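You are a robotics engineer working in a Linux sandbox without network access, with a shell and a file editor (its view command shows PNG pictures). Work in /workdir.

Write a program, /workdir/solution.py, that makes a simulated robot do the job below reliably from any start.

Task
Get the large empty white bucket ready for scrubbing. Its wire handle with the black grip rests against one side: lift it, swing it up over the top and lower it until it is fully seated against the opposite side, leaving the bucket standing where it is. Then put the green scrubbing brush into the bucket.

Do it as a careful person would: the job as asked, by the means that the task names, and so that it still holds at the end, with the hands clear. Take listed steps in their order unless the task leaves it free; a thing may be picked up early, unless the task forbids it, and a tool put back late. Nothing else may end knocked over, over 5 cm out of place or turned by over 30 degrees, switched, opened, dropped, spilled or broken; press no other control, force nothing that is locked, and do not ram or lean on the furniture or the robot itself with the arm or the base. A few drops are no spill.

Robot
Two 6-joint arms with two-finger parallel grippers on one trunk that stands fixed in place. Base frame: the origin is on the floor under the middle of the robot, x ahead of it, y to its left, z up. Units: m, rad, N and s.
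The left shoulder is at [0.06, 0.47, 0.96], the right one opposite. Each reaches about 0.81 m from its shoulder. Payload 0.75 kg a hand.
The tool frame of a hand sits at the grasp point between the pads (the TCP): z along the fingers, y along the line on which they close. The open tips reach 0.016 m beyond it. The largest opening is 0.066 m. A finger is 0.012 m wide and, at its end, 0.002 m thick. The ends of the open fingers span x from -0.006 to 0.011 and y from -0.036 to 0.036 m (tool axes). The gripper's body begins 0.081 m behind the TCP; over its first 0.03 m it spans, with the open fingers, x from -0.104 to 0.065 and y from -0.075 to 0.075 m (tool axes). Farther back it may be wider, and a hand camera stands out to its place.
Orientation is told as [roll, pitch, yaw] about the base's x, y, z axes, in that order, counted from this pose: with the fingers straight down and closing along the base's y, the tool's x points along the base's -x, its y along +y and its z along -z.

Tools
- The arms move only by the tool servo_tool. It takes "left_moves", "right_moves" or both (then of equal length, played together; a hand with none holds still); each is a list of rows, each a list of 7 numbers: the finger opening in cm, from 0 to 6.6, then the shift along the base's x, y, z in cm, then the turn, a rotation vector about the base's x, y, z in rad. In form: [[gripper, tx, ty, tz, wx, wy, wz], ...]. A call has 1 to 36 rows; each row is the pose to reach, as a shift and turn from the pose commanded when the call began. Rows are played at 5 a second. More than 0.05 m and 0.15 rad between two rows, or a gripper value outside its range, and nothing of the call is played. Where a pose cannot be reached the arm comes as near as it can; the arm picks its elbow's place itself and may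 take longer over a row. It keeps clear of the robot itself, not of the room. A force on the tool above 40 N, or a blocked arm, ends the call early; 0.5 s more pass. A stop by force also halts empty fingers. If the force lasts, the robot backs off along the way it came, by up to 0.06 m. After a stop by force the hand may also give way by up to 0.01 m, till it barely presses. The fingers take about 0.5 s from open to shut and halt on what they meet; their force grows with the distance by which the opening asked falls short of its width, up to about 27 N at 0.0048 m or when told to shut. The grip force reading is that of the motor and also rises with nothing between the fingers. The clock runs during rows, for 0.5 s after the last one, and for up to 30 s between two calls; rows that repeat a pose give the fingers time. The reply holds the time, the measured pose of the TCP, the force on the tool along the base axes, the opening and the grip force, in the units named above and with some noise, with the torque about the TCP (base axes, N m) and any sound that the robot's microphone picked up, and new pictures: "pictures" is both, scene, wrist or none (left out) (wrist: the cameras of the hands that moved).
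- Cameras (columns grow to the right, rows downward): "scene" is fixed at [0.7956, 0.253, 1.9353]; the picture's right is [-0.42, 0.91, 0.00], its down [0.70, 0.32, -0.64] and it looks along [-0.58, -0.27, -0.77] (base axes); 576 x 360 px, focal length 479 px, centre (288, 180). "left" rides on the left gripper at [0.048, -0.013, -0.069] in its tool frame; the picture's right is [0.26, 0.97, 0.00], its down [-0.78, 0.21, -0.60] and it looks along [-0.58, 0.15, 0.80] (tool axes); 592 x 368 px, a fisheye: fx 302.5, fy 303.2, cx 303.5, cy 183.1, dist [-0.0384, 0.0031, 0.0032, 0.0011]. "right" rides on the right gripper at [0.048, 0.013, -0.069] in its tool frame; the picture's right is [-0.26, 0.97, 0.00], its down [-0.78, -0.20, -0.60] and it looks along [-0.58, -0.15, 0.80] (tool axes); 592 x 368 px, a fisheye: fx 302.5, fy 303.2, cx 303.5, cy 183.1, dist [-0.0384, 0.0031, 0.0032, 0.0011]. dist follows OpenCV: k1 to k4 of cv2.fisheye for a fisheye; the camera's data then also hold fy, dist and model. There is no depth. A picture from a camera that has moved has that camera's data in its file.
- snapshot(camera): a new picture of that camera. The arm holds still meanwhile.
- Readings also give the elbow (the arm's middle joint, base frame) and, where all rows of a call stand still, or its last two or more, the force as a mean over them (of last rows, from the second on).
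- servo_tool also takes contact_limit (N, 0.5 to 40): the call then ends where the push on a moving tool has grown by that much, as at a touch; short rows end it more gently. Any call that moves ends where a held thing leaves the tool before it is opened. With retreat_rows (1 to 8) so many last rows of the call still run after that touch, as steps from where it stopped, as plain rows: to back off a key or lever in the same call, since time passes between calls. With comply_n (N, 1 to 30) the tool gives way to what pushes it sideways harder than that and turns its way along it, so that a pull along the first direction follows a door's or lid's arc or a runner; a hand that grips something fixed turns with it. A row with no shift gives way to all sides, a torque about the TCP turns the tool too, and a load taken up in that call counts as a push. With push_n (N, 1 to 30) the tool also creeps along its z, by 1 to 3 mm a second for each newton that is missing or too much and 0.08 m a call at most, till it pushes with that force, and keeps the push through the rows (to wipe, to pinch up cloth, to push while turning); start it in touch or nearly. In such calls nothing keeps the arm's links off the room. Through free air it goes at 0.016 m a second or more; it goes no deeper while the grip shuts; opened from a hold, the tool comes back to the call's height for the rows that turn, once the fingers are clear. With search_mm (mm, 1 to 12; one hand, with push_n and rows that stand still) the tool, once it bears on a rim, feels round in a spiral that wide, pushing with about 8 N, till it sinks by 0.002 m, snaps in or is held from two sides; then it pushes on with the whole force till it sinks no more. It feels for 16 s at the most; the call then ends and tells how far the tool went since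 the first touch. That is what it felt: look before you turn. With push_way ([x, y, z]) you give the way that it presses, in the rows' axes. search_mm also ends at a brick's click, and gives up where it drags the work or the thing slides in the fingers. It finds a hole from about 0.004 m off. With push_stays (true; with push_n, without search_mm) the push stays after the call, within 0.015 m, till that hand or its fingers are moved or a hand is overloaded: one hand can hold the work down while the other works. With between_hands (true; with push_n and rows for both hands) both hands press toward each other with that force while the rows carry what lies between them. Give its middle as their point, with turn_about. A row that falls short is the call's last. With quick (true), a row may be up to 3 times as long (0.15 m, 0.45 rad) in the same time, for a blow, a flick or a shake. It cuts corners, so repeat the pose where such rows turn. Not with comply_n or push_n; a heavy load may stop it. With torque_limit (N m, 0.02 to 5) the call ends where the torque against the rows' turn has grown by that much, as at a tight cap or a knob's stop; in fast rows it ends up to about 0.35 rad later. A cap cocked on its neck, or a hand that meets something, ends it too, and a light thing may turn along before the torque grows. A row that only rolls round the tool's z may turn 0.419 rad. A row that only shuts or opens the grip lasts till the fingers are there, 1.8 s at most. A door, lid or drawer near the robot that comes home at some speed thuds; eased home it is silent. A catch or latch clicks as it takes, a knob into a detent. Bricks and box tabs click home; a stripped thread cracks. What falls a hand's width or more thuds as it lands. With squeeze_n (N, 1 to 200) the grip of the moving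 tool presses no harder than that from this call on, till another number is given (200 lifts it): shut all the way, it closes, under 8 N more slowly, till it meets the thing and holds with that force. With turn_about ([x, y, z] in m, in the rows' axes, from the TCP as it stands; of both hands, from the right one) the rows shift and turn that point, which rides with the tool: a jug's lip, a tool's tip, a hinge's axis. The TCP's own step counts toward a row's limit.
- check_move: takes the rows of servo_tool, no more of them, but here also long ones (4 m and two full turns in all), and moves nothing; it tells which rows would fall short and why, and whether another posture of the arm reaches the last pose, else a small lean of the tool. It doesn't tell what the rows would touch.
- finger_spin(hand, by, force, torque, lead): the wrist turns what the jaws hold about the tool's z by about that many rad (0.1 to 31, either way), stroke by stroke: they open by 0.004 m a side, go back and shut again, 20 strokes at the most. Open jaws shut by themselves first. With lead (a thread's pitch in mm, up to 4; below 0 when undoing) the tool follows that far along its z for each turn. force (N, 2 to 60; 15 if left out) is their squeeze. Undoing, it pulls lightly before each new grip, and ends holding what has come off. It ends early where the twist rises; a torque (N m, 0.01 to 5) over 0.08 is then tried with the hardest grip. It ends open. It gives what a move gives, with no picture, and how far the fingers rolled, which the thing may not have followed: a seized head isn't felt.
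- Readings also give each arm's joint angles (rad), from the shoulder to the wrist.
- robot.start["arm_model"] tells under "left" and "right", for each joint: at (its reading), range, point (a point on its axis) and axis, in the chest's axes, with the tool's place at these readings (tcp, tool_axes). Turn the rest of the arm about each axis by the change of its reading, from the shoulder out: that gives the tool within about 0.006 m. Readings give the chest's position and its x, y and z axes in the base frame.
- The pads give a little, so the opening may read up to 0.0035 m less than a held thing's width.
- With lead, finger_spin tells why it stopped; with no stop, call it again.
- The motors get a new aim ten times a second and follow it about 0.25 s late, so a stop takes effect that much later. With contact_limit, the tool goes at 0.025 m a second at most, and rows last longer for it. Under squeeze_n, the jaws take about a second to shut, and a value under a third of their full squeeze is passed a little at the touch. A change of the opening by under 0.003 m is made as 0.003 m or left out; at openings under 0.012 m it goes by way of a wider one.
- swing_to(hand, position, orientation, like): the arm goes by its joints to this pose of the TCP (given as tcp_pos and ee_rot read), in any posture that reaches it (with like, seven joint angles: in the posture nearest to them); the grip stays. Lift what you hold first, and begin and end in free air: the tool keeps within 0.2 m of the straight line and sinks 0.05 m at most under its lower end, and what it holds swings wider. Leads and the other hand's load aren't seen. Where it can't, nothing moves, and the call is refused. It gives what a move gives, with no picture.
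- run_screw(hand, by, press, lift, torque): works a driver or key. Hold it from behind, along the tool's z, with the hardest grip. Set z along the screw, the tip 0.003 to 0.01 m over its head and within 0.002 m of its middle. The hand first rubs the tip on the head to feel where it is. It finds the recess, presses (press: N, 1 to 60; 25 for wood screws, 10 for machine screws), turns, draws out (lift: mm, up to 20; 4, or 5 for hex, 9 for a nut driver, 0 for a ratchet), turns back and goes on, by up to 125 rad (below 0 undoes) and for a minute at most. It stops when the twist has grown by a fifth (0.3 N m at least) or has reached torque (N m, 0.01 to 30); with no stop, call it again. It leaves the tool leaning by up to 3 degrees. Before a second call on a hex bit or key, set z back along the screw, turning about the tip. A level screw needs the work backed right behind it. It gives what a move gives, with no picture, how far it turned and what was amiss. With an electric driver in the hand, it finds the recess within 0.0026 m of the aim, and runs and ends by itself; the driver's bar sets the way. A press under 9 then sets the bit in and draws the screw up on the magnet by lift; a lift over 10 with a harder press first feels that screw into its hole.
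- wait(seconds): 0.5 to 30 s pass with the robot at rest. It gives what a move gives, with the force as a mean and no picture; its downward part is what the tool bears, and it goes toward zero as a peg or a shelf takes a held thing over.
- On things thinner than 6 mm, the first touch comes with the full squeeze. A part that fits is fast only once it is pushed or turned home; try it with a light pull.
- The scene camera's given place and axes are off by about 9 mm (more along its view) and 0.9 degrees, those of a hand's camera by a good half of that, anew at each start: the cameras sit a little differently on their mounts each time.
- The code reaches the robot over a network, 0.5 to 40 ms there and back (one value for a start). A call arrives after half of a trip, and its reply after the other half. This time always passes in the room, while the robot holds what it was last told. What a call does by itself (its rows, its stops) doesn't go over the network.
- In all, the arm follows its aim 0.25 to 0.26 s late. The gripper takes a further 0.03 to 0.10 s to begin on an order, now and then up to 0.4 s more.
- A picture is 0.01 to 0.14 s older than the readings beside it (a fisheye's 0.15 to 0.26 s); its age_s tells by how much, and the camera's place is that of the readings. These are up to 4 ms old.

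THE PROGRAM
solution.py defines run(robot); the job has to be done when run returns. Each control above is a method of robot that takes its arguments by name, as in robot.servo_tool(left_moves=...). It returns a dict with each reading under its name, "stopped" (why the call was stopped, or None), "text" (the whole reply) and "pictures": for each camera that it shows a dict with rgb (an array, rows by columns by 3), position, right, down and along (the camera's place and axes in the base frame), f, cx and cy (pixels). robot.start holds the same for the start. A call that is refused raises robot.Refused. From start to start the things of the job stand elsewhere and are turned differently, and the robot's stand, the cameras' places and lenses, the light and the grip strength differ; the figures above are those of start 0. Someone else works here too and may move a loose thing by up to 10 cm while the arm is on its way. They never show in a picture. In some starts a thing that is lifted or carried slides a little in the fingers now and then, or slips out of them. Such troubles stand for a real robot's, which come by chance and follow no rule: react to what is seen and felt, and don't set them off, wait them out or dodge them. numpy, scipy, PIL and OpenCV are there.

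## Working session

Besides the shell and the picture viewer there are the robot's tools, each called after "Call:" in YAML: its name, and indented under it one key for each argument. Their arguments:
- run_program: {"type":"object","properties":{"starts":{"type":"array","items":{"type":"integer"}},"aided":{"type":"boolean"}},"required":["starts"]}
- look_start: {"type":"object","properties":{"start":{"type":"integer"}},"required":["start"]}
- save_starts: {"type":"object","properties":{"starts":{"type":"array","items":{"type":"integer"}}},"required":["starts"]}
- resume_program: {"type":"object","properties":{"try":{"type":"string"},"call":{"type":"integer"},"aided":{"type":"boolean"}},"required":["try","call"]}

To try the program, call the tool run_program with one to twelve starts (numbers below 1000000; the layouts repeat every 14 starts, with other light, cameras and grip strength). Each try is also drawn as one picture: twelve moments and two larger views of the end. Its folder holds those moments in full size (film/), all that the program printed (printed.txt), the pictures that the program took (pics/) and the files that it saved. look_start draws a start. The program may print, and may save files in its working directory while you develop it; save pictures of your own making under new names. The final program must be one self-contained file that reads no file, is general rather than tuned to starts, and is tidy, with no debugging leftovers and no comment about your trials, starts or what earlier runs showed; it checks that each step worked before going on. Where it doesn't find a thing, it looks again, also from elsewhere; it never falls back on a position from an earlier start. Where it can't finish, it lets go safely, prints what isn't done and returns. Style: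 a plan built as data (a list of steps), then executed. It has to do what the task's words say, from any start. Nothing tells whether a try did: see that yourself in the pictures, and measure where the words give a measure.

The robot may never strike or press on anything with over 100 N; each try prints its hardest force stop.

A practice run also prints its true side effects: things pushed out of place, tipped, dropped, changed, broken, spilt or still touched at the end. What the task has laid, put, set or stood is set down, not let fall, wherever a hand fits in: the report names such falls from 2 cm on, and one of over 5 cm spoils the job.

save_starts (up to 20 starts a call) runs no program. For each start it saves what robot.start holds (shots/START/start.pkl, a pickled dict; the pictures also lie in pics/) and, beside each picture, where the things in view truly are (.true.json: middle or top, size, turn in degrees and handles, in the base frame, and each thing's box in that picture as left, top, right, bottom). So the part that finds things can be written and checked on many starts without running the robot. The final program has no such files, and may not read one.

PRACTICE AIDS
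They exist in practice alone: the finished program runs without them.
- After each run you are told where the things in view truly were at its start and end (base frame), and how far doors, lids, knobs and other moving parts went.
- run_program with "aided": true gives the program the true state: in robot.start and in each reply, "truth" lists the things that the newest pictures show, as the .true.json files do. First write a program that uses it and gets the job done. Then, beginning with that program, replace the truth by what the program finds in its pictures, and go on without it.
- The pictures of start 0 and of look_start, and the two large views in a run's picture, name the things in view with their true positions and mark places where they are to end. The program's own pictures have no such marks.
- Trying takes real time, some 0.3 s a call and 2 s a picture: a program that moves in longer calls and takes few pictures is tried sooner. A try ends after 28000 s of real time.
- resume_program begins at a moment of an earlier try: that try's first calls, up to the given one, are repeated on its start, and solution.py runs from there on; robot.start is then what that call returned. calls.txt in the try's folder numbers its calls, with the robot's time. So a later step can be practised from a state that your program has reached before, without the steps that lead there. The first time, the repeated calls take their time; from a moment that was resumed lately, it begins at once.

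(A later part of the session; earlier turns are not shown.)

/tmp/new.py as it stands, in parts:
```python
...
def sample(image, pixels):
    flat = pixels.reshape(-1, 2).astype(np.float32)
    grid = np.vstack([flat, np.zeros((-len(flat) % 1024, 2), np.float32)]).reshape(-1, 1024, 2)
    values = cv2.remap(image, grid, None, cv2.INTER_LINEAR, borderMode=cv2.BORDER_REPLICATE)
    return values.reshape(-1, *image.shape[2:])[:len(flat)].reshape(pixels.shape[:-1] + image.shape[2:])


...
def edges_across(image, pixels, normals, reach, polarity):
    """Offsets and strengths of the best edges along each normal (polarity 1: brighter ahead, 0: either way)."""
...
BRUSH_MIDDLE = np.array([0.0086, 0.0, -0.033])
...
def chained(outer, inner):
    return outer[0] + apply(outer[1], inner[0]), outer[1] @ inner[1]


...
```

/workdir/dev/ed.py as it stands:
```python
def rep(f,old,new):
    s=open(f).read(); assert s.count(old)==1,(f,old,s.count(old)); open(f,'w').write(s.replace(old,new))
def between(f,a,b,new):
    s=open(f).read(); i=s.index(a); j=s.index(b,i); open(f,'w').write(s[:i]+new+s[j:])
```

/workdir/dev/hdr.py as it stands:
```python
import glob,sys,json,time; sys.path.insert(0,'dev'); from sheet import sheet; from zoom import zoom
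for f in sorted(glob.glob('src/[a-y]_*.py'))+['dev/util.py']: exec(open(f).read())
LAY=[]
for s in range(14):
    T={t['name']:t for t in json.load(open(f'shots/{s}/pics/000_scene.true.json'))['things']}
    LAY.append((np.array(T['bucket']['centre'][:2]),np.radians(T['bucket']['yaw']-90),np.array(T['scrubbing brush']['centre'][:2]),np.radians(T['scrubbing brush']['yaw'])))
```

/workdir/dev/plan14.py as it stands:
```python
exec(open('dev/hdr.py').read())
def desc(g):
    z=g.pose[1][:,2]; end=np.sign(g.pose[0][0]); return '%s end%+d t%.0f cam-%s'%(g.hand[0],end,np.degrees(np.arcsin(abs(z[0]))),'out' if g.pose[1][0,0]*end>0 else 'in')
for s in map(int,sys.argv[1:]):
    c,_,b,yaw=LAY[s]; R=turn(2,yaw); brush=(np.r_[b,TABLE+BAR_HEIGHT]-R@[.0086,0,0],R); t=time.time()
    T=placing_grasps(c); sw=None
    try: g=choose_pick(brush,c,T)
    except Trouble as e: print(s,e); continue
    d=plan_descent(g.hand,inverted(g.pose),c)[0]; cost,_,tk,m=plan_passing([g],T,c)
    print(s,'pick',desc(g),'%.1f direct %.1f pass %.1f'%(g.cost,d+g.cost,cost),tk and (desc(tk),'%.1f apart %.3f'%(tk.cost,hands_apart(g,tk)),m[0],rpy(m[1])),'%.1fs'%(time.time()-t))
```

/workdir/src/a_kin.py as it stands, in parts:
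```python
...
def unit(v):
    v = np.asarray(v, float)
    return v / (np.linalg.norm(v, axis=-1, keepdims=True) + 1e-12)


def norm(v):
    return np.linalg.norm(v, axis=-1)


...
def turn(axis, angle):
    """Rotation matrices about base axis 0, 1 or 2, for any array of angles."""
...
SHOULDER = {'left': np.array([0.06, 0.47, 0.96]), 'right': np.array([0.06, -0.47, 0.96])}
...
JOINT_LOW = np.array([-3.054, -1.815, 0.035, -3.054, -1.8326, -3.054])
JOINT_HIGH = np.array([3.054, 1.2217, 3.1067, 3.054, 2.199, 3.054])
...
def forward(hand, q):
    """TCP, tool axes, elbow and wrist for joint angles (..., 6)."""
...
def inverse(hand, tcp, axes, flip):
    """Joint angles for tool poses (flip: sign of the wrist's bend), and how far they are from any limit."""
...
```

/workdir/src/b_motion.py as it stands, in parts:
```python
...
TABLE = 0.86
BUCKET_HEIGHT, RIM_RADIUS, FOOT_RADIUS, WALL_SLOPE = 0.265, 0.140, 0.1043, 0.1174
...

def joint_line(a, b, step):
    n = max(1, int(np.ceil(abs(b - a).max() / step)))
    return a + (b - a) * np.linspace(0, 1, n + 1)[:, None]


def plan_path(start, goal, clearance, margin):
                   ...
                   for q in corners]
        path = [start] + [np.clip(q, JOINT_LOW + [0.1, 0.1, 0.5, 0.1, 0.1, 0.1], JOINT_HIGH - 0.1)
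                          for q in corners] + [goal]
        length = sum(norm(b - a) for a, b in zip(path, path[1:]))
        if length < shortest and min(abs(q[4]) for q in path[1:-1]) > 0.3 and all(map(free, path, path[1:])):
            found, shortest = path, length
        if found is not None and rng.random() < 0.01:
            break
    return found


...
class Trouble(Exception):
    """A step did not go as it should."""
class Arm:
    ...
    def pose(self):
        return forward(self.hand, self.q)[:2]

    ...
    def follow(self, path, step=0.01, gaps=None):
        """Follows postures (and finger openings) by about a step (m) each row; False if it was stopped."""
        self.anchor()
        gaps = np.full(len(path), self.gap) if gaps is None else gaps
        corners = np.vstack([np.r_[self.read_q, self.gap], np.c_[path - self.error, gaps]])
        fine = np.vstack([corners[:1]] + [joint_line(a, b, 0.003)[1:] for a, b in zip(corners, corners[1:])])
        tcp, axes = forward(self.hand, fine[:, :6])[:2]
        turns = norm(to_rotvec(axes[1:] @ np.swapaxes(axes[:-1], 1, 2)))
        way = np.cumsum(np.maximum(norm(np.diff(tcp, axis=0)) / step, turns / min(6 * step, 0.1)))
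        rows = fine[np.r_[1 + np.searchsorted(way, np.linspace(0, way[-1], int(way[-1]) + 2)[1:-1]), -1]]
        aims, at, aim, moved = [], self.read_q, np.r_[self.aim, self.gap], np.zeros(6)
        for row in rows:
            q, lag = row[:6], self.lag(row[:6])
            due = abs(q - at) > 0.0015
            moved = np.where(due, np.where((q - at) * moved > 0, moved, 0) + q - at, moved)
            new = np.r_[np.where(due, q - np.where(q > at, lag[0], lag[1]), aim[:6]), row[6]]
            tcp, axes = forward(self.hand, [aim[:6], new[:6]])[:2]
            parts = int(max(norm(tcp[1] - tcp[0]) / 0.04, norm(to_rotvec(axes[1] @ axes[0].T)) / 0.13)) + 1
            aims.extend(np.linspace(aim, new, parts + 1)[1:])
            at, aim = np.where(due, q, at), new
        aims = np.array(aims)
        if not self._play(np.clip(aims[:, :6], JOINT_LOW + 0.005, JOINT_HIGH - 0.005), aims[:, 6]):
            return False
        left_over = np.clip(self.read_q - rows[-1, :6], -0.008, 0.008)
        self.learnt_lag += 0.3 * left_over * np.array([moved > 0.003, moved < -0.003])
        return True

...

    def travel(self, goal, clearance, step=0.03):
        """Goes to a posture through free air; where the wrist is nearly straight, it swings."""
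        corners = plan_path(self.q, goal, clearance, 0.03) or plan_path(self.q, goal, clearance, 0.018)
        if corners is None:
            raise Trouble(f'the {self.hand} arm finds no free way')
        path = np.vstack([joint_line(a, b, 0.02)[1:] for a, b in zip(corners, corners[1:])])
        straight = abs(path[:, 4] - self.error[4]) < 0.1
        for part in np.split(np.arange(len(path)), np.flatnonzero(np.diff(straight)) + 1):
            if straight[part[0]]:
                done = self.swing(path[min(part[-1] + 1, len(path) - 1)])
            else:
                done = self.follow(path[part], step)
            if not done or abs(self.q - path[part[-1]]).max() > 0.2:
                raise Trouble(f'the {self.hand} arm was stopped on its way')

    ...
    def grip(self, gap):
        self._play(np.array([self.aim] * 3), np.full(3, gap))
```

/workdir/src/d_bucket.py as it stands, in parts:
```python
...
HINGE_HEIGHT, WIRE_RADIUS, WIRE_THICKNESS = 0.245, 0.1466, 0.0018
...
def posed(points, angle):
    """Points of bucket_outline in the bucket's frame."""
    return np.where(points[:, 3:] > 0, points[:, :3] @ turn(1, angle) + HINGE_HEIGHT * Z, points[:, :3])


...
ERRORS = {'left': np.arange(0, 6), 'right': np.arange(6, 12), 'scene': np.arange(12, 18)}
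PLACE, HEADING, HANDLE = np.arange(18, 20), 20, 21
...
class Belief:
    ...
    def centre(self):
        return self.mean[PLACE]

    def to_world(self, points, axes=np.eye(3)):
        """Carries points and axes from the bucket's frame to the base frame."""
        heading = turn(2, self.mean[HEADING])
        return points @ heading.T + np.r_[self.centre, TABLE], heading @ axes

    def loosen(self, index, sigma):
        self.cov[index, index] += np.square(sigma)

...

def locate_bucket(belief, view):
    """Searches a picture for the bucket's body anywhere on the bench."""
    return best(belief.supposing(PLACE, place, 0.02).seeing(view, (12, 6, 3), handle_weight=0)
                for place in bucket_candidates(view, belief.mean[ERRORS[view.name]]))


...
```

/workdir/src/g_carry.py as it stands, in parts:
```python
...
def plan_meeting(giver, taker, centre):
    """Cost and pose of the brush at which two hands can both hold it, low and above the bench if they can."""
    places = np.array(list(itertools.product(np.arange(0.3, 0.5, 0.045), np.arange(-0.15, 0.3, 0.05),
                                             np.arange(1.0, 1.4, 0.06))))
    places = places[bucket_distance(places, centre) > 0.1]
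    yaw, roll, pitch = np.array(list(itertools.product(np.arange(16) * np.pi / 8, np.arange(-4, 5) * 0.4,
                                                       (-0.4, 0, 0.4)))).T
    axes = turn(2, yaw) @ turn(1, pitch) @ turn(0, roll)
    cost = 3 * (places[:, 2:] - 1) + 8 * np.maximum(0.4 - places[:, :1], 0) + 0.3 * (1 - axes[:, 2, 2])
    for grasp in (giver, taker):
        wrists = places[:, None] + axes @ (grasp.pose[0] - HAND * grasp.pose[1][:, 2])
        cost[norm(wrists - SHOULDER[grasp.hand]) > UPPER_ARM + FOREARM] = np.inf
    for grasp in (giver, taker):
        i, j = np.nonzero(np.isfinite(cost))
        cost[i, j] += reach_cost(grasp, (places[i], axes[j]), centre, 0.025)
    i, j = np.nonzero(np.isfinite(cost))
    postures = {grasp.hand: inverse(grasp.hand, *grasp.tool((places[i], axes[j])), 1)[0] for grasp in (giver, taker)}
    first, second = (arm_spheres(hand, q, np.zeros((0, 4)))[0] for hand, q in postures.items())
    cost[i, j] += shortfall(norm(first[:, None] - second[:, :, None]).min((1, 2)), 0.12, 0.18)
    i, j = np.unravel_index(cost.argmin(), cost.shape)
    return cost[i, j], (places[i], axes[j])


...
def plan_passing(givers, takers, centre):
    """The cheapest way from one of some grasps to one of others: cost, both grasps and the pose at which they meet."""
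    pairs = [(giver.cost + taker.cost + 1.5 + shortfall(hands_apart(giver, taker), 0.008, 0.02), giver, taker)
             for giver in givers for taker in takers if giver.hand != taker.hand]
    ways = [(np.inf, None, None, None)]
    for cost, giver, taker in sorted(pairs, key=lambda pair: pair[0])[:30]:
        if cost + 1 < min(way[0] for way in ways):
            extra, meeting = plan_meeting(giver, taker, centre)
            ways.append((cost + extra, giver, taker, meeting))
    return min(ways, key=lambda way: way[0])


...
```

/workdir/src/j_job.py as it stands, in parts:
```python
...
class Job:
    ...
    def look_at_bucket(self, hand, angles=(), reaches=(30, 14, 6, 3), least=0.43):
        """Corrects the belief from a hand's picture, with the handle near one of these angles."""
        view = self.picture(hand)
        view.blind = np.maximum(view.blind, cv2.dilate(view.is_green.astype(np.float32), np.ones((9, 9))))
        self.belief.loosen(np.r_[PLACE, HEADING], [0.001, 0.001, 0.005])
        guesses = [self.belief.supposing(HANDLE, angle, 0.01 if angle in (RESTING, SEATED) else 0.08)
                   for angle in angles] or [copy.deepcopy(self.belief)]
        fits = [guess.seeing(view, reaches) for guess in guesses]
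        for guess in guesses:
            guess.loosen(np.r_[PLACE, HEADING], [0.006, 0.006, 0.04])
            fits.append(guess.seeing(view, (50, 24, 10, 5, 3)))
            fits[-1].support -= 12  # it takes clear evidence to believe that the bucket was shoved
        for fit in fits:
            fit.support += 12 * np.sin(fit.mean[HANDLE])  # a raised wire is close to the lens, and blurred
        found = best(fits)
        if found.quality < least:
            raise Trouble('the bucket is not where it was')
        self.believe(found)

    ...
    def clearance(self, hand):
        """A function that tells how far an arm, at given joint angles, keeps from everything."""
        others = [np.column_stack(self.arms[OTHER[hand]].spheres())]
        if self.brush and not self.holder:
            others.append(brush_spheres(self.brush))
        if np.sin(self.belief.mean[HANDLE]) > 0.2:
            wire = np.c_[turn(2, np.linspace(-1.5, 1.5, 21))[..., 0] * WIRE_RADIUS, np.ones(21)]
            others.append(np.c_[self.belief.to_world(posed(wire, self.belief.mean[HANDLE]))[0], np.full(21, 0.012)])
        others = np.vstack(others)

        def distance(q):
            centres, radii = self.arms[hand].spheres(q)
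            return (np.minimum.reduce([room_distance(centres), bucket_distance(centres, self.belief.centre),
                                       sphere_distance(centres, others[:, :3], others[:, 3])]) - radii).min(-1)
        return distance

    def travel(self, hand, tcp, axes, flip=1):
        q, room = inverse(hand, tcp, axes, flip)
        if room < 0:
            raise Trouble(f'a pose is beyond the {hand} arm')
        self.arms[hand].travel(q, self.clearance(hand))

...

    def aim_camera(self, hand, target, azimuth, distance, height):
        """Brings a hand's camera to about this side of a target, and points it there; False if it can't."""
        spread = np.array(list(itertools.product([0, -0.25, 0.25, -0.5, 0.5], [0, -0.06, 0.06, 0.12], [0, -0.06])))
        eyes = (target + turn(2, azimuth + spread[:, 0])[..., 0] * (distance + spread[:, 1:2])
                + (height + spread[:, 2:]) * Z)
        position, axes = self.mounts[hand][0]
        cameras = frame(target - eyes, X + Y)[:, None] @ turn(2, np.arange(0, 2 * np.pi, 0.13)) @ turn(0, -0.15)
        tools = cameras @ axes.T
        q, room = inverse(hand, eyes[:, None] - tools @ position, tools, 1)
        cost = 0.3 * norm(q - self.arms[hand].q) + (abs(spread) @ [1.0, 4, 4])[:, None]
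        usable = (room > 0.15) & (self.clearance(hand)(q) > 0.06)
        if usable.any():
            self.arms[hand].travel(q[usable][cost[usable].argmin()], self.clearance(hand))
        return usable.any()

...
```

View /workdir/dev/c.png

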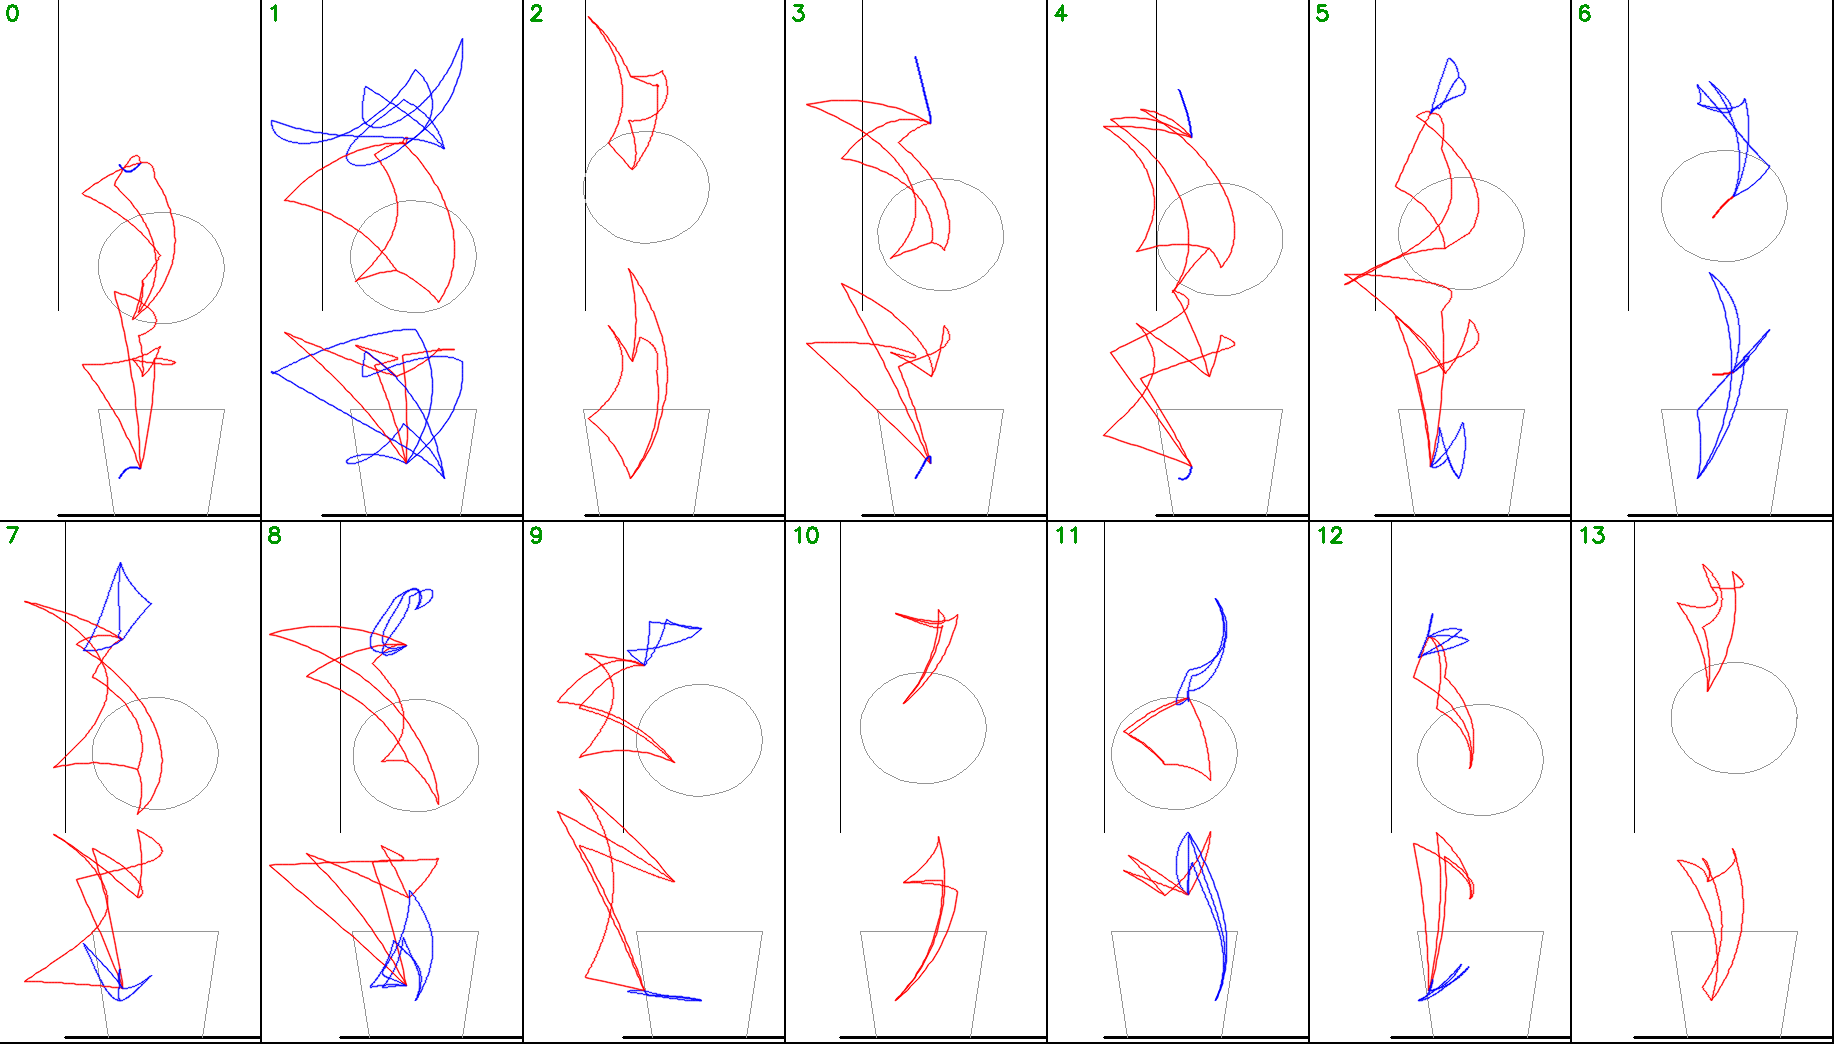

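```bash
cd /workdir && cp -r src dev/src_044 && grep -n "joint_line\|plan_path" src/*.py && python3 - <<'EOF'
import sys; sys.path.insert(0,'dev')
from ed import *
f='src/a_kin.py' if 'def joint_line' in open('src/a_kin.py').read() else 'src/b_motion.py'
s=open(f).read(); i=s.index('def joint_line'); j=s.index('    return found\n',i)+len('    return found\n')
new='''def fall_risk(p, centre):
    """Grows with the height from which a thing would fall here, and with the chance that it would leave the bench.

    The bench is known to reach as near to the robot as the foot of the bucket that stands on it.
    """
    fall, inward = p[..., 2] - TABLE - 0.04, p[..., 0] - centre[0] + FOOT_RADIUS
    return fall + 4 * np.maximum(0.03 + fall / 2 - inward, 0)


def joint_line(corners, step):
    return np.vstack([corners[:1]] + [np.linspace(a, b, int(abs(b - a).max() / step) + 2)[1:]
                                      for a, b in zip(corners, corners[1:])])


def joint_length(path):
    return norm(np.diff(path, axis=-2)).sum(-1)


def within_limits(q):
    return np.clip(q, JOINT_LOW + [0.1, 0.1, 0.5, 0.1, 0.1, 0.1], JOINT_HIGH - 0.1)


def free_of(clearance, margin, ends):
    """A function that tells whether a joint path keeps the margin, as far as its two ends allow."""
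    at_ends = clearance(ends)

    def free(corners):
        line = joint_line(corners, 0.04)
        needed = np.minimum((at_ends - 0.004 + 0.06 * norm(line[:, None] - ends)).min(1), margin)
        flips = line[1:][line[1:, 4] * line[:-1, 4] <= 0]
        bent = forward('left', line)[3] - SHOULDER['left']
        return ((clearance(line) >= needed).all() and (norm(bent[:, :2]) > 0.05).all()
                and (len(flips) == 0 or clearance(flips).min() > 2 * margin))
    return free


def plan_path(start, goal, free, cost):
    """Corner points of a free joint path, straight if it can be and else of low cost; None if there is none."""
    if free([start, goal]):
        return [start, goal]
    rng, found, lowest = np.random.default_rng(), None, np.inf
    for spread in np.repeat([0.25, 0.4, 0.6, 0.9], 150):
        corners = np.array([start, goal] if rng.random() < 0.6 else [start + (goal - start) * rng.random()])
        corners = within_limits(corners + spread * (rng.normal(size=corners.shape) * [0.7, 0.7, 0.7, 1, 1, 1]
                                                    - [0, 0.5, 0, 0, 0, 0]))
        path = np.vstack([start, corners, goal])
        price = cost(joint_line(path, 0.15))
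        if price < lowest and abs(corners[:, 4]).min() > 0.3 and free(path):
            found, lowest = path, price
        if found is not None and rng.random() < 0.01:
            break
    return found


def ease_path(corners, free, cost):
    """Bends and smooths a free path, by ever smaller tries, wherever that lowers its cost."""
    rng, path = np.random.default_rng(), joint_line(corners, 0.15)
    along = np.linspace(0, 1, len(path))[1:-1, None]
    for size in np.geomspace(0.3, 0.02, 200):
        bumps = np.exp(-((along - rng.random((60, 1, 1))) / rng.uniform(0.08, 0.4, (60, 1, 1))) ** 2)
        tries = np.tile(path, (60, 1, 1))
        tries[:, 1:-1] = within_limits(path[1:-1] + bumps * (
            np.diff(path, 2, axis=0) / 3 + np.sin(np.pi * along) * rng.normal(size=(60, 1, 6)) * size))
        gains = cost(path) - cost(tries)
        path = next((tries[i] for i in np.argsort(-gains)[:3] if gains[i] > 0 and free(tries[i])), path)
    return path
'''
open(f,'w').write(s[:i]+new+s[j:])
m='src/b_motion.py'
rep(m,"        fine = np.vstack([corners[:1]] + [joint_line(a, b, 0.003)[1:] for a, b in zip(corners, corners[1:])])\n","        fine = joint_line(corners, 0.003)\n")
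between(m,"    def travel(self, goal","        straight = abs(",'''    def travel(self, goal, clearance, carrying_cost=None):
        """Goes to a posture through free air, more slowly with a load; where the wrist is nearly straight, it swings."""
        for margin in (0.03, 0.018):
            free = free_of(clearance, margin, np.array([self.q, goal]))
            corners = plan_path(self.q, goal, free, carrying_cost or joint_length)
            if corners is not None:
                break
        else:
            raise Trouble(f'the {self.hand} arm finds no free way')
        if carrying_cost:
            corners = ease_path(corners, free, carrying_cost)
        path, step = joint_line(corners, 0.02)[1:], 0.015 if carrying_cost else 0.03
''')
j='src/j_job.py'
between(j,"    def travel(self, hand","    def aim_camera",'''    def carrying_cost(self, path):
        """Least for a joint path that keeps the held brush low and well over the bench, and the wrist bent."""
        position, axes = chained(forward(self.holder, path)[:2], self.held)
        middle = position + axes @ BRUSH_MIDDLE
        risk = fall_risk((middle[..., 1:, :] + middle[..., :-1, :]) / 2, self.belief.centre)
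        turning = 0.03 * norm(np.diff(path, axis=-2)) * (1 + 30 * np.maximum(0.4 - abs(path[..., 1:, 4]), 0))
        return ((0.2 + risk) * (norm(np.diff(middle, axis=-2)) + turning)).sum(-1)

    def go_to(self, hand, q):
        self.arms[hand].travel(q, self.clearance(hand), self.carrying_cost if hand == self.holder else None)

    def travel(self, hand, tcp, axes, flip=1):
        q, room = inverse(hand, tcp, axes, flip)
        if room < 0:
            raise Trouble(f'a pose is beyond the {hand} arm')
        self.go_to(hand, q)

    def park(self, hand):
        if abs(self.arms[hand].q - self.arms[hand].home).max() > 0.2:
            self.go_to(hand, self.arms[hand].home)

''')
rep(j,"self.arms[hand].travel(q[usable][cost[usable].argmin()], self.clearance(hand))","self.go_to(hand, q[usable][cost[usable].argmin()])")
rep(j,"""            fit.support += 12 * np.sin(fit.mean[HANDLE])  # a raised wire is close to the lens, and blurred
""","""            fit.support += 12 * np.sin(fit.mean[HANDLE])  # a raised wire is close to the lens, and blurred
            fit.support += 40 * wire_evidence(fit, view)
""")
rep(j,"""            wire = np.c_[turn(2, np.linspace(-1.5, 1.5, 21))[..., 0] * WIRE_RADIUS, np.ones(21)]
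            others.append(np.c_[self.belief.to_world(posed(wire, self.belief.mean[HANDLE]))[0], np.full(21, 0.012)])
""","""            others.append(np.c_[self.belief.wire(np.linspace(-1.5, 1.5, 21)), np.full(21, 0.012)])
""")
d='src/d_bucket.py'
rep(d,"    def loosen(self, index, sigma):",'''    def wire(self, places):
        """Points of the handle's wire in the base frame, at these angles from its grip."""
        flat = turn(2, places)[..., 0] * WIRE_RADIUS
        return self.to_world(flat @ turn(1, self.mean[HANDLE]) + HINGE_HEIGHT * Z)[0]

    def loosen(self, index, sigma):''')
rep(d,"def locate_bucket(belief, view):",'''def wire_evidence(belief, view):
    """Above 0 where a picture plainly shows the nearer half of the wire as it is believed to lie, else below."""
    errors, places = belief.mean[ERRORS[view.name]], np.linspace(0.4, 1.4, 40)
    nearer = min(belief.wire(places), belief.wire(-places), key=lambda half: norm(half - view.pose(errors)[0]).sum())
    pixels = view.pixels(errors, nearer)
    normals, seen = unit(np.gradient(pixels, axis=0))[:, ::-1] * [1, -1], sample(view.blind, pixels) < 0.5
    strength = edges_across(view.tones, pixels, normals, 6, np.zeros(len(pixels)))[1].max(1)
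    return (strength - 0.55) @ seen / max(seen.sum(), 12)


def locate_bucket(belief, view):''')
g='src/g_carry.py'
rep(g,"    cost = 3 * (places[:, 2:] - 1) + 8 * np.maximum(0.4 - places[:, :1], 0) + 0.3 * (1 - axes[:, 2, 2])\n",
"    cost = 3 * fall_risk(places[:, None] + axes @ BRUSH_MIDDLE, centre) + 0.3 * (1 - axes[:, 2, 2])\n")
rep(g,"giver.cost + taker.cost + 1.5 + shortfall","giver.cost + taker.cost + 0.5 + shortfall")
rep(g,"        if cost + 1 < min(way[0] for way in ways):","        if cost + 1.5 < min(way[0] for way in ways):")
EOF
python3 dev/plan14.py 0 1 2 3 4 5 6 7 8 9 10 11 12 13; time python3 dev/carry0.py new1
```

```text
src/b_motion.py:40:def joint_line(a, b, step):
src/b_motion.py:45:def plan_path(start, goal, clearance, margin):
src/b_motion.py:52:        line = joint_line(a, b, 0.04)
src/b_motion.py:146:        fine = np.vstack([corners[:1]] + [joint_line(a, b, 0.003)[1:] for a, b in zip(corners, corners[1:])])
src/b_motion.py:188:        corners = plan_path(self.q, goal, clearance, 0.03) or plan_path(self.q, goal, clearance, 0.018)
src/b_motion.py:191:        path = np.vstack([joint_line(a, b, 0.02)[1:] for a, b in zip(corners, corners[1:])])
0 pick l end-1 t58 cam-in 0.8 direct inf pass 3.0 ('r end+1 t15 cam-out', '1.2 apart 0.016', array([0.39, 0.1 , 1.  ]), array([  46.,   23., -113.])) 6.3s
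1 pick l end-1 t58 cam-in 0.5 direct inf pass 2.9 ('r end+1 t15 cam-out', '1.2 apart 0.016', array([0.39, 0.15, 1.  ]), array([ 69.,   0., -90.])) 6.1s
2 pick l end-1 t0 cam-in 0.1 direct 2.6 pass 7.6 ('r end+1 t58 cam-out', '5.5 apart 0.015', array([0.48, 0.  , 1.24]), array([  69.,    0., -135.])) 10.6s
3 pick l end-1 t45 cam-in 0.3 direct inf pass 4.5 ('r end+1 t30 cam-out', '2.7 apart 0.028', array([0.39, 0.2 , 1.  ]), array([ 69.,   0., -90.])) 6.1s
4 pick l end+1 t58 cam-out 0.5 direct inf pass 4.6 ('r end-1 t30 cam-out', '2.7 apart 0.027', array([0.39, 0.15, 1.  ]), array([-46., -23.,  68.])) 6.2s
5 pick l end+1 t58 cam-in 0.6 direct inf pass 4.0 ('r end-1 t15 cam-out', '1.9 apart 0.016', array([0.345, 0.2  , 1.   ]), array([-46., -23.,  90.])) 6.0s
6 pick l end+1 t30 cam-in 0.3 direct 7.1 pass 5.7 ('r end-1 t45 cam-out', '3.6 apart 0.027', array([0.3, 0.2, 1. ]), array([-23., -23.,  45.])) 9.6s
7 pick l end+1 t45 cam-in 0.3 direct inf pass 4.3 ('r end-1 t30 cam-out', '2.4 apart 0.028', array([0.345, 0.2  , 1.   ]), array([-46., -23.,  68.])) 6.0s
8 pick l end-1 t58 cam-in 0.9 direct inf pass 5.1 ('r end+1 t30 cam-out', '2.8 apart 0.027', array([0.39, 0.2 , 1.  ]), array([ 69.,   0., -90.])) 5.8s
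9 pick l end-1 t58 cam-out 0.3 direct inf pass 7.7 ('r end+1 t15 cam-in', '5.5 apart 0.028', array([0.345, 0.15 , 1.   ]), array([  46.,   23., -113.])) 5.8s
10 pick l end+1 t30 cam-in 0.5 direct 6.5 pass 5.4 ('r end-1 t45 cam-out', '3.2 apart 0.027', array([0.48, 0.  , 1.24]), array([-69.,   0.,  68.])) 10.5s
11 pick l end-1 t58 cam-in 0.9 direct 7.6 pass 4.1 ('r end+1 t15 cam-out', '1.4 apart 0.016', array([0.3, 0.2, 1. ]), array([ 46.,  23., -90.])) 8.5s
12 pick l end+1 t45 cam-in 0.2 direct inf pass 4.5 ('r end-1 t30 cam-out', '2.7 apart 0.028', array([0.39, 0.15, 1.  ]), array([-46., -23.,  68.])) 6.2s
13 pick l end+1 t15 cam-in 0.1 direct 6.0 pass 7.3 ('r end-1 t58 cam-out', '5.1 apart 0.028', array([0.3, 0.2, 1. ]), array([-23., -23.,  45.])) 10.1s
0 [0.39 0.1  1.  ]  | in 0.13 up 0.08 len 0.06; in 0.13 up 0.34 len 0.60; | in 0.13 up 0.08 len 0.06; in 0.18 up 0.35 len 0.55; | in 0.13 up 0.08 len 0.06; in 0.18 up 0.35 len 0.68; 2.5s
1 [0.39 0.15 1.  ]  | in 0.19 up 0.09 len 0.10; in 0.16 up 0.34 len 0.59; | in 0.19 up 0.09 len 0.10; in 0.16 up 0.33 len 0.66; | in 0.19 up 0.09 len 0.11; in 0.16 up 0.35 len 0.60; 5.9s
2 None  | in 0.10 up 0.35 len 0.62; | in 0.10 up 0.35 len 0.53; | in 0.10 up 0.35 len 0.55; 2.2s
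3 [0.39 0.2  1.  ]  | in 0.12 up 0.09 len 0.18; in 0.11 up 0.34 len 0.57; | in 0.12 up 0.09 len 0.18; in 0.12 up 0.35 len 0.55; | in 0.12 up 0.09 len 0.18; in 0.13 up 0.32 len 0.57; 3.0s
4 [0.39 0.15 1.  ]  | in 0.05 up 0.08 len 0.15; in 0.02 up 0.34 len 0.52; | in 0.05 up 0.08 len 0.15; in 0.07 up 0.35 len 0.63; | in 0.05 up 0.08 len 0.15; in 0.05 up 0.35 len 0.72; 2.8s
5 [0.345 0.2   1.   ]  | in 0.12 up 0.08 len 0.12; in 0.04 up 0.33 len 0.58; | in 0.12 up 0.08 len 0.13; in 0.12 up 0.37 len 0.79; | in 0.12 up 0.08 len 0.12; in 0.12 up 0.36 len 0.57; 4.3s
6 [0.3 0.2 1. ]  | in 0.10 up 0.08 len 0.12; in 0.08 up 0.34 len 0.51; | in 0.10 up 0.08 len 0.14; in 0.06 up 0.32 len 0.49; | in 0.10 up 0.08 len 0.14; in 0.10 up 0.33 len 0.62; 5.5s
7 [0.345 0.2   1.   ]  | in 0.12 up 0.09 len 0.24; in 0.13 up 0.35 len 0.58; | in 0.12 up 0.09 len 0.24; in 0.13 up 0.36 len 0.71; | in 0.12 up 0.09 len 0.24; in 0.12 up 0.34 len 0.53; 5.3s
8 [0.39 0.2  1.  ]  | in 0.15 up 0.09 len 0.11; in 0.08 up 0.33 len 0.58; | in 0.15 up 0.09 len 0.11; in 0.13 up 0.35 len 0.61; | in 0.15 up 0.09 len 0.11; in 0.10 up 0.34 len 0.57; 4.6s
9 [0.345 0.15  1.   ]  | in 0.05 up 0.08 len 0.16; in 0.04 up 0.37 len 0.56; | in 0.05 up 0.08 len 0.16; in 0.03 up 0.35 len 0.54; | in 0.05 up 0.08 len 0.16; in 0.03 up 0.36 len 0.52; 4.3s
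10 [0.48 0.   1.24]  | in 0.12 up 0.33 len 0.60; in 0.17 up 0.33 len 0.13; | in 0.12 up 0.33 len 0.61; in 0.17 up 0.33 len 0.13; | in 0.12 up 0.33 len 0.54; in 0.17 up 0.33 len 0.13; 5.1s
11 [0.3 0.2 1. ]  | in 0.10 up 0.08 len 0.19; in 0.06 up 0.35 len 0.61; | in 0.10 up 0.08 len 0.19; in 0.09 up 0.35 len 0.73; | in 0.10 up 0.08 len 0.19; in 0.09 up 0.36 len 0.87; 2.9s
12 [0.39 0.15 1.  ]  | in 0.06 up 0.08 len 0.09; in 0.11 up 0.35 len 0.58; | in 0.06 up 0.08 len 0.14; in 0.14 up 0.37 len 0.61; | in 0.06 up 0.08 len 0.10; in 0.07 up 0.35 len 0.59; 5.3s
13 None  | in 0.16 up 0.36 len 0.58; | in 0.16 up 0.35 len 0.56; | in 0.16 up 0.36 len 0.55; 3.5s
real	4m40.057s
user	4m28.405s
sys	0m11.316s
```

View /workdir/dev/c.png

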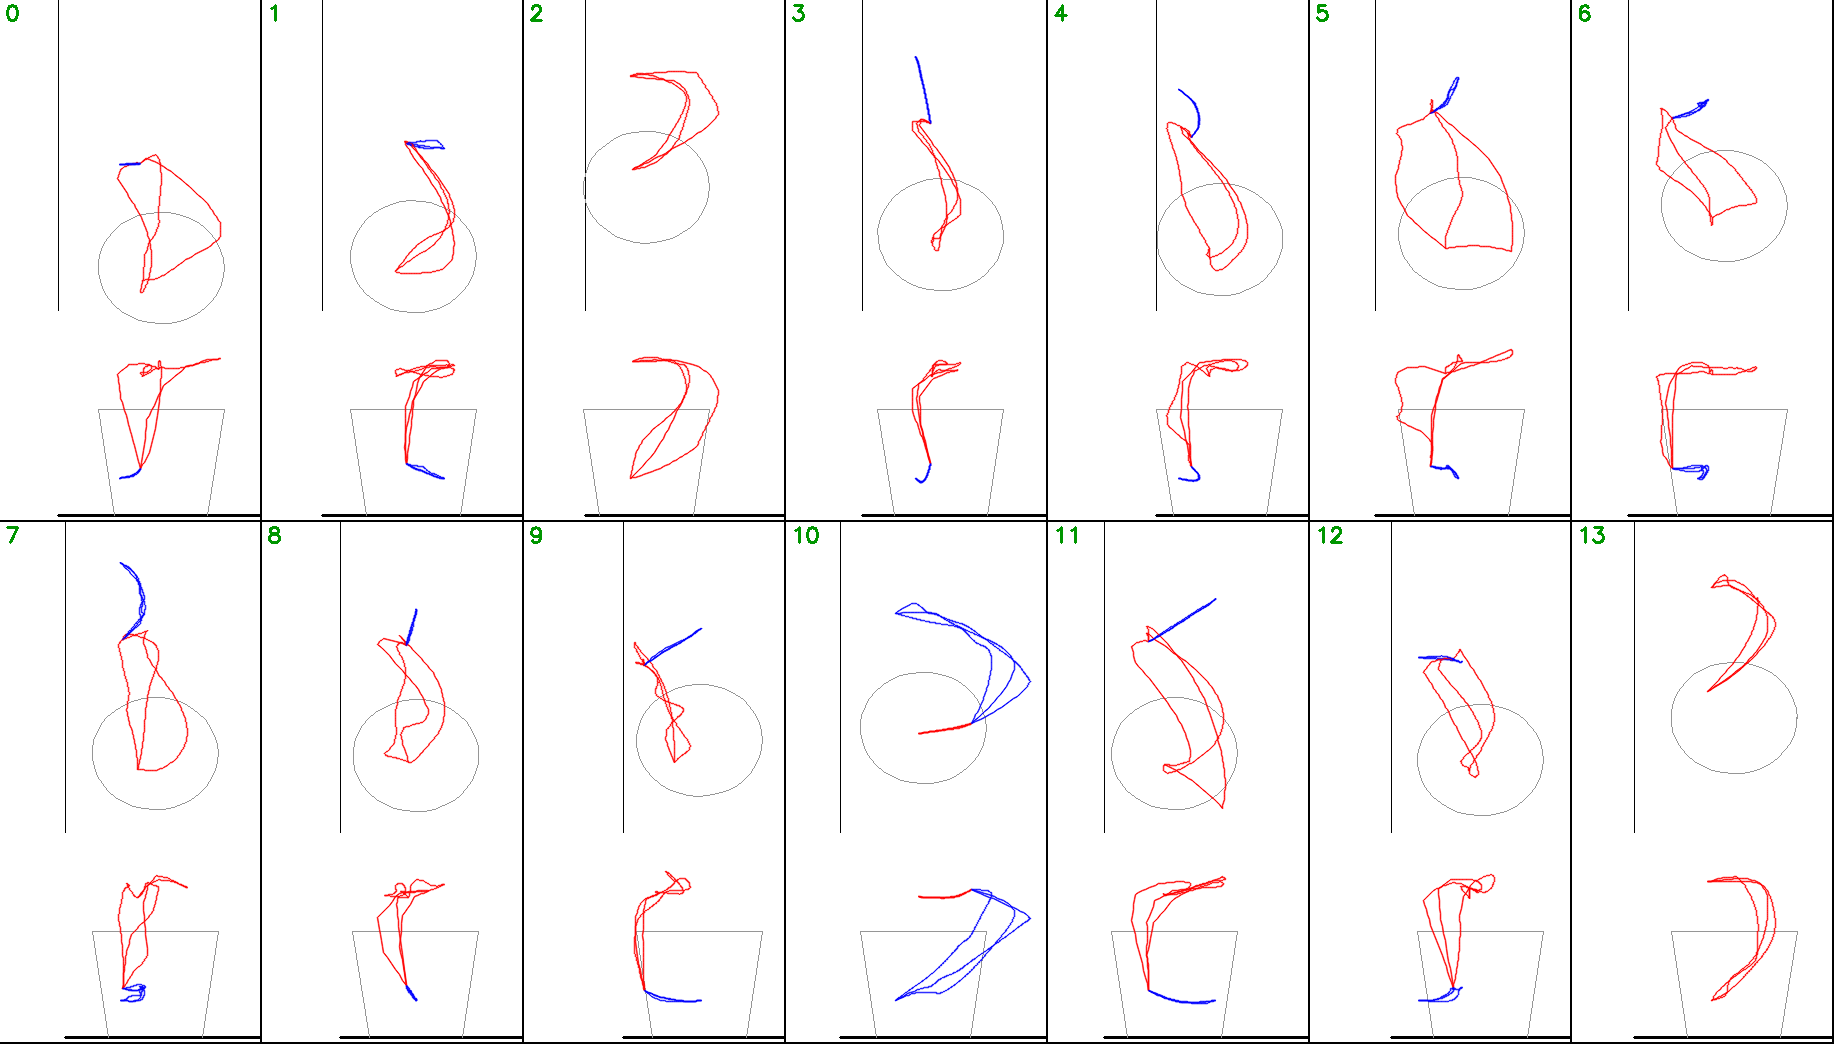

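```bash
cd /workdir && python3 - <<'EOF'
import sys; sys.path.insert(0,'dev')
from ed import *
m='src/b_motion.py'
rep(m,"    return fall + 4 * np.maximum(0.03 + fall / 2 - inward, 0)\n","    return fall + 2.5 * np.maximum(np.minimum(0.03 + fall / 2, FOOT_RADIUS) - inward, 0)\n")
rep(m,"0.015 if carrying_cost else 0.03","0.02 if carrying_cost else 0.03")
rep(m,'"""Goes to a posture through free air, more slowly with a load; where the wrist is nearly straight, it swings."""','"""Goes to a posture through free air, gently with a load; where the wrist is nearly straight, it swings."""')
rep('src/g_carry.py',"cost = 3 * fall_risk(","cost = 6 * fall_risk(")
EOF
(python3 dev/plan14.py 0 1 2 3 4 5 6 7 8 9 10 11 12 13 > dev/p14.txt &) ; time python3 dev/carry0.py new2; cat dev/p14.txt
```

```text
0 [0.39 0.1  1.  ]  | in 0.13 up 0.08 len 0.06; in 0.18 up 0.34 len 0.53; | in 0.13 up 0.08 len 0.06; in 0.18 up 0.35 len 0.58; | in 0.13 up 0.08 len 0.06; in 0.18 up 0.34 len 0.59; 3.4s
1 [0.39 0.15 1.  ]  | in 0.19 up 0.09 len 0.10; in 0.16 up 0.32 len 0.53; | in 0.19 up 0.09 len 0.10; in 0.16 up 0.35 len 0.54; | in 0.19 up 0.09 len 0.10; in 0.15 up 0.34 len 0.52; 6.4s
2 None  | in 0.10 up 0.34 len 0.48; | in 0.10 up 0.34 len 0.46; | in 0.10 up 0.34 len 0.46; 2.0s
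3 [0.39 0.2  1.  ]  | in 0.12 up 0.09 len 0.18; in 0.14 up 0.34 len 0.54; | in 0.12 up 0.09 len 0.18; in 0.13 up 0.35 len 0.54; | in 0.12 up 0.09 len 0.18; in 0.12 up 0.35 len 0.60; 3.1s
4 [0.39 0.15 1.  ]  | in 0.05 up 0.08 len 0.14; in 0.07 up 0.36 len 0.61; | in 0.05 up 0.08 len 0.15; in 0.06 up 0.36 len 0.60; | in 0.05 up 0.08 len 0.15; in 0.08 up 0.34 len 0.55; 3.0s
5 [0.345 0.2   1.   ]  | in 0.12 up 0.08 len 0.12; in 0.12 up 0.35 len 0.59; | in 0.12 up 0.08 len 0.13; in 0.12 up 0.35 len 0.59; | in 0.12 up 0.08 len 0.12; in 0.09 up 0.33 len 0.56; 4.6s
6 [0.3 0.2 1. ]  | in 0.10 up 0.08 len 0.13; in 0.10 up 0.35 len 0.52; | in 0.10 up 0.08 len 0.11; in 0.07 up 0.33 len 0.48; | in 0.10 up 0.08 len 0.08; in 0.06 up 0.32 len 0.47; 6.1s
7 [0.39 0.2  1.  ]  | in 0.12 up 0.09 len 0.21; in 0.13 up 0.34 len 0.64; | in 0.12 up 0.09 len 0.23; in 0.15 up 0.34 len 0.58; | in 0.12 up 0.09 len 0.22; in 0.11 up 0.33 len 0.56; 6.4s
8 [0.39 0.2  1.  ]  | in 0.15 up 0.09 len 0.11; in 0.13 up 0.34 len 0.58; | in 0.15 up 0.09 len 0.11; in 0.12 up 0.34 len 0.54; | in 0.15 up 0.09 len 0.11; in 0.12 up 0.34 len 0.60; 5.3s
9 [0.39 0.2  1.  ]  | in 0.08 up 0.07 len 0.10; in 0.06 up 0.36 len 0.60; | in 0.08 up 0.07 len 0.10; in 0.03 up 0.35 len 0.51; | in 0.08 up 0.07 len 0.10; in 0.06 up 0.34 len 0.60; 3.2s
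10 None  | in 0.12 up 0.35 len 0.48; | in 0.12 up 0.35 len 0.46; | in 0.12 up 0.35 len 0.45; 2.1s
11 [0.3 0.2 1. ]  | in 0.10 up 0.08 len 0.19; in 0.10 up 0.34 len 0.53; | in 0.10 up 0.08 len 0.19; in 0.10 up 0.35 len 0.60; | in 0.10 up 0.08 len 0.19; in 0.10 up 0.35 len 0.57; 2.9s
12 [0.39 0.15 1.  ]  | in 0.06 up 0.08 len 0.09; in 0.12 up 0.33 len 0.53; | in 0.06 up 0.08 len 0.09; in 0.08 up 0.35 len 0.53; | in 0.06 up 0.09 len 0.10; in 0.12 up 0.35 len 0.62; 4.6s
13 None  | in 0.16 up 0.35 len 0.48; | in 0.16 up 0.35 len 0.47; | in 0.16 up 0.35 len 0.49; 2.6s
0 pick l end-1 t58 cam-in 0.8 direct inf pass 3.3 ('r end+1 t15 cam-out', '1.2 apart 0.016', array([0.39, 0.1 , 1.  ]), array([  46.,   23., -113.])) 8.0s
1 pick l end-1 t58 cam-in 0.5 direct inf pass 3.2 ('r end+1 t15 cam-out', '1.2 apart 0.016', array([0.39, 0.15, 1.  ]), array([ 69.,   0., -90.])) 7.7s
2 pick l end-1 t0 cam-in 0.1 direct 2.6 pass 8.4 ('r end+1 t58 cam-out', '5.5 apart 0.015', array([0.39, 0.1 , 1.24]), array([ 46.,   0., -90.])) 12.6s
3 pick l end-1 t45 cam-in 0.3 direct inf pass 4.7 ('r end+1 t30 cam-out', '2.7 apart 0.028', array([0.39, 0.2 , 1.  ]), array([ 69.,   0., -90.])) 7.5s
4 pick l end+1 t58 cam-out 0.5 direct inf pass 5.0 ('r end-1 t30 cam-out', '2.7 apart 0.027', array([0.39, 0.15, 1.  ]), array([-46., -23.,  68.])) 7.4s
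5 pick l end+1 t58 cam-in 0.6 direct inf pass 4.4 ('r end-1 t15 cam-out', '1.9 apart 0.016', array([0.345, 0.2  , 1.   ]), array([-46., -23.,  90.])) 6.9s
6 pick l end+1 t30 cam-in 0.3 direct 7.1 pass 6.2 ('r end-1 t45 cam-out', '3.6 apart 0.027', array([0.3, 0.2, 1. ]), array([-23., -23.,  45.])) 11.2s
7 pick l end+1 t45 cam-in 0.3 direct inf pass 4.6 ('r end-1 t30 cam-out', '2.4 apart 0.028', array([0.39, 0.2 , 1.  ]), array([-69.,   0.,  90.])) 6.9s
8 pick l end-1 t58 cam-in 0.9 direct inf pass 5.4 ('r end+1 t30 cam-out', '2.8 apart 0.027', array([0.39, 0.2 , 1.  ]), array([ 69.,   0., -90.])) 6.5s
9 pick l end-1 t15 cam-in 0.1 direct inf pass 8.2 ('r end+1 t58 cam-out', '6.0 apart 0.028', array([0.39, 0.2 , 1.  ]), array([  23.,   23., -135.])) 6.8s
10 pick l end-1 t0 cam-in 0.0 direct 5.6 pass 7.9 ('r end+1 t58 cam-out', '5.2 apart 0.015', array([0.39, 0.1 , 1.24]), array([ 46.,   0., -90.])) 12.1s
11 pick l end-1 t58 cam-in 0.9 direct 7.6 pass 4.4 ('r end+1 t15 cam-out', '1.4 apart 0.016', array([0.3, 0.2, 1. ]), array([ 46.,  23., -90.])) 10.1s
12 pick l end+1 t45 cam-in 0.2 direct inf pass 4.8 ('r end-1 t30 cam-out', '2.7 apart 0.028', array([0.39, 0.15, 1.  ]), array([-46., -23.,  68.])) 7.1s
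13 pick l end+1 t15 cam-in 0.1 direct 6.0 pass 7.7 ('r end-1 t58 cam-out', '5.1 apart 0.028', array([0.435, 0.05 , 1.24 ]), array([-46.,   0.,  68.])) 12.5s
real	4m51.568s
user	4m32.678s
sys	0m12.559s
```

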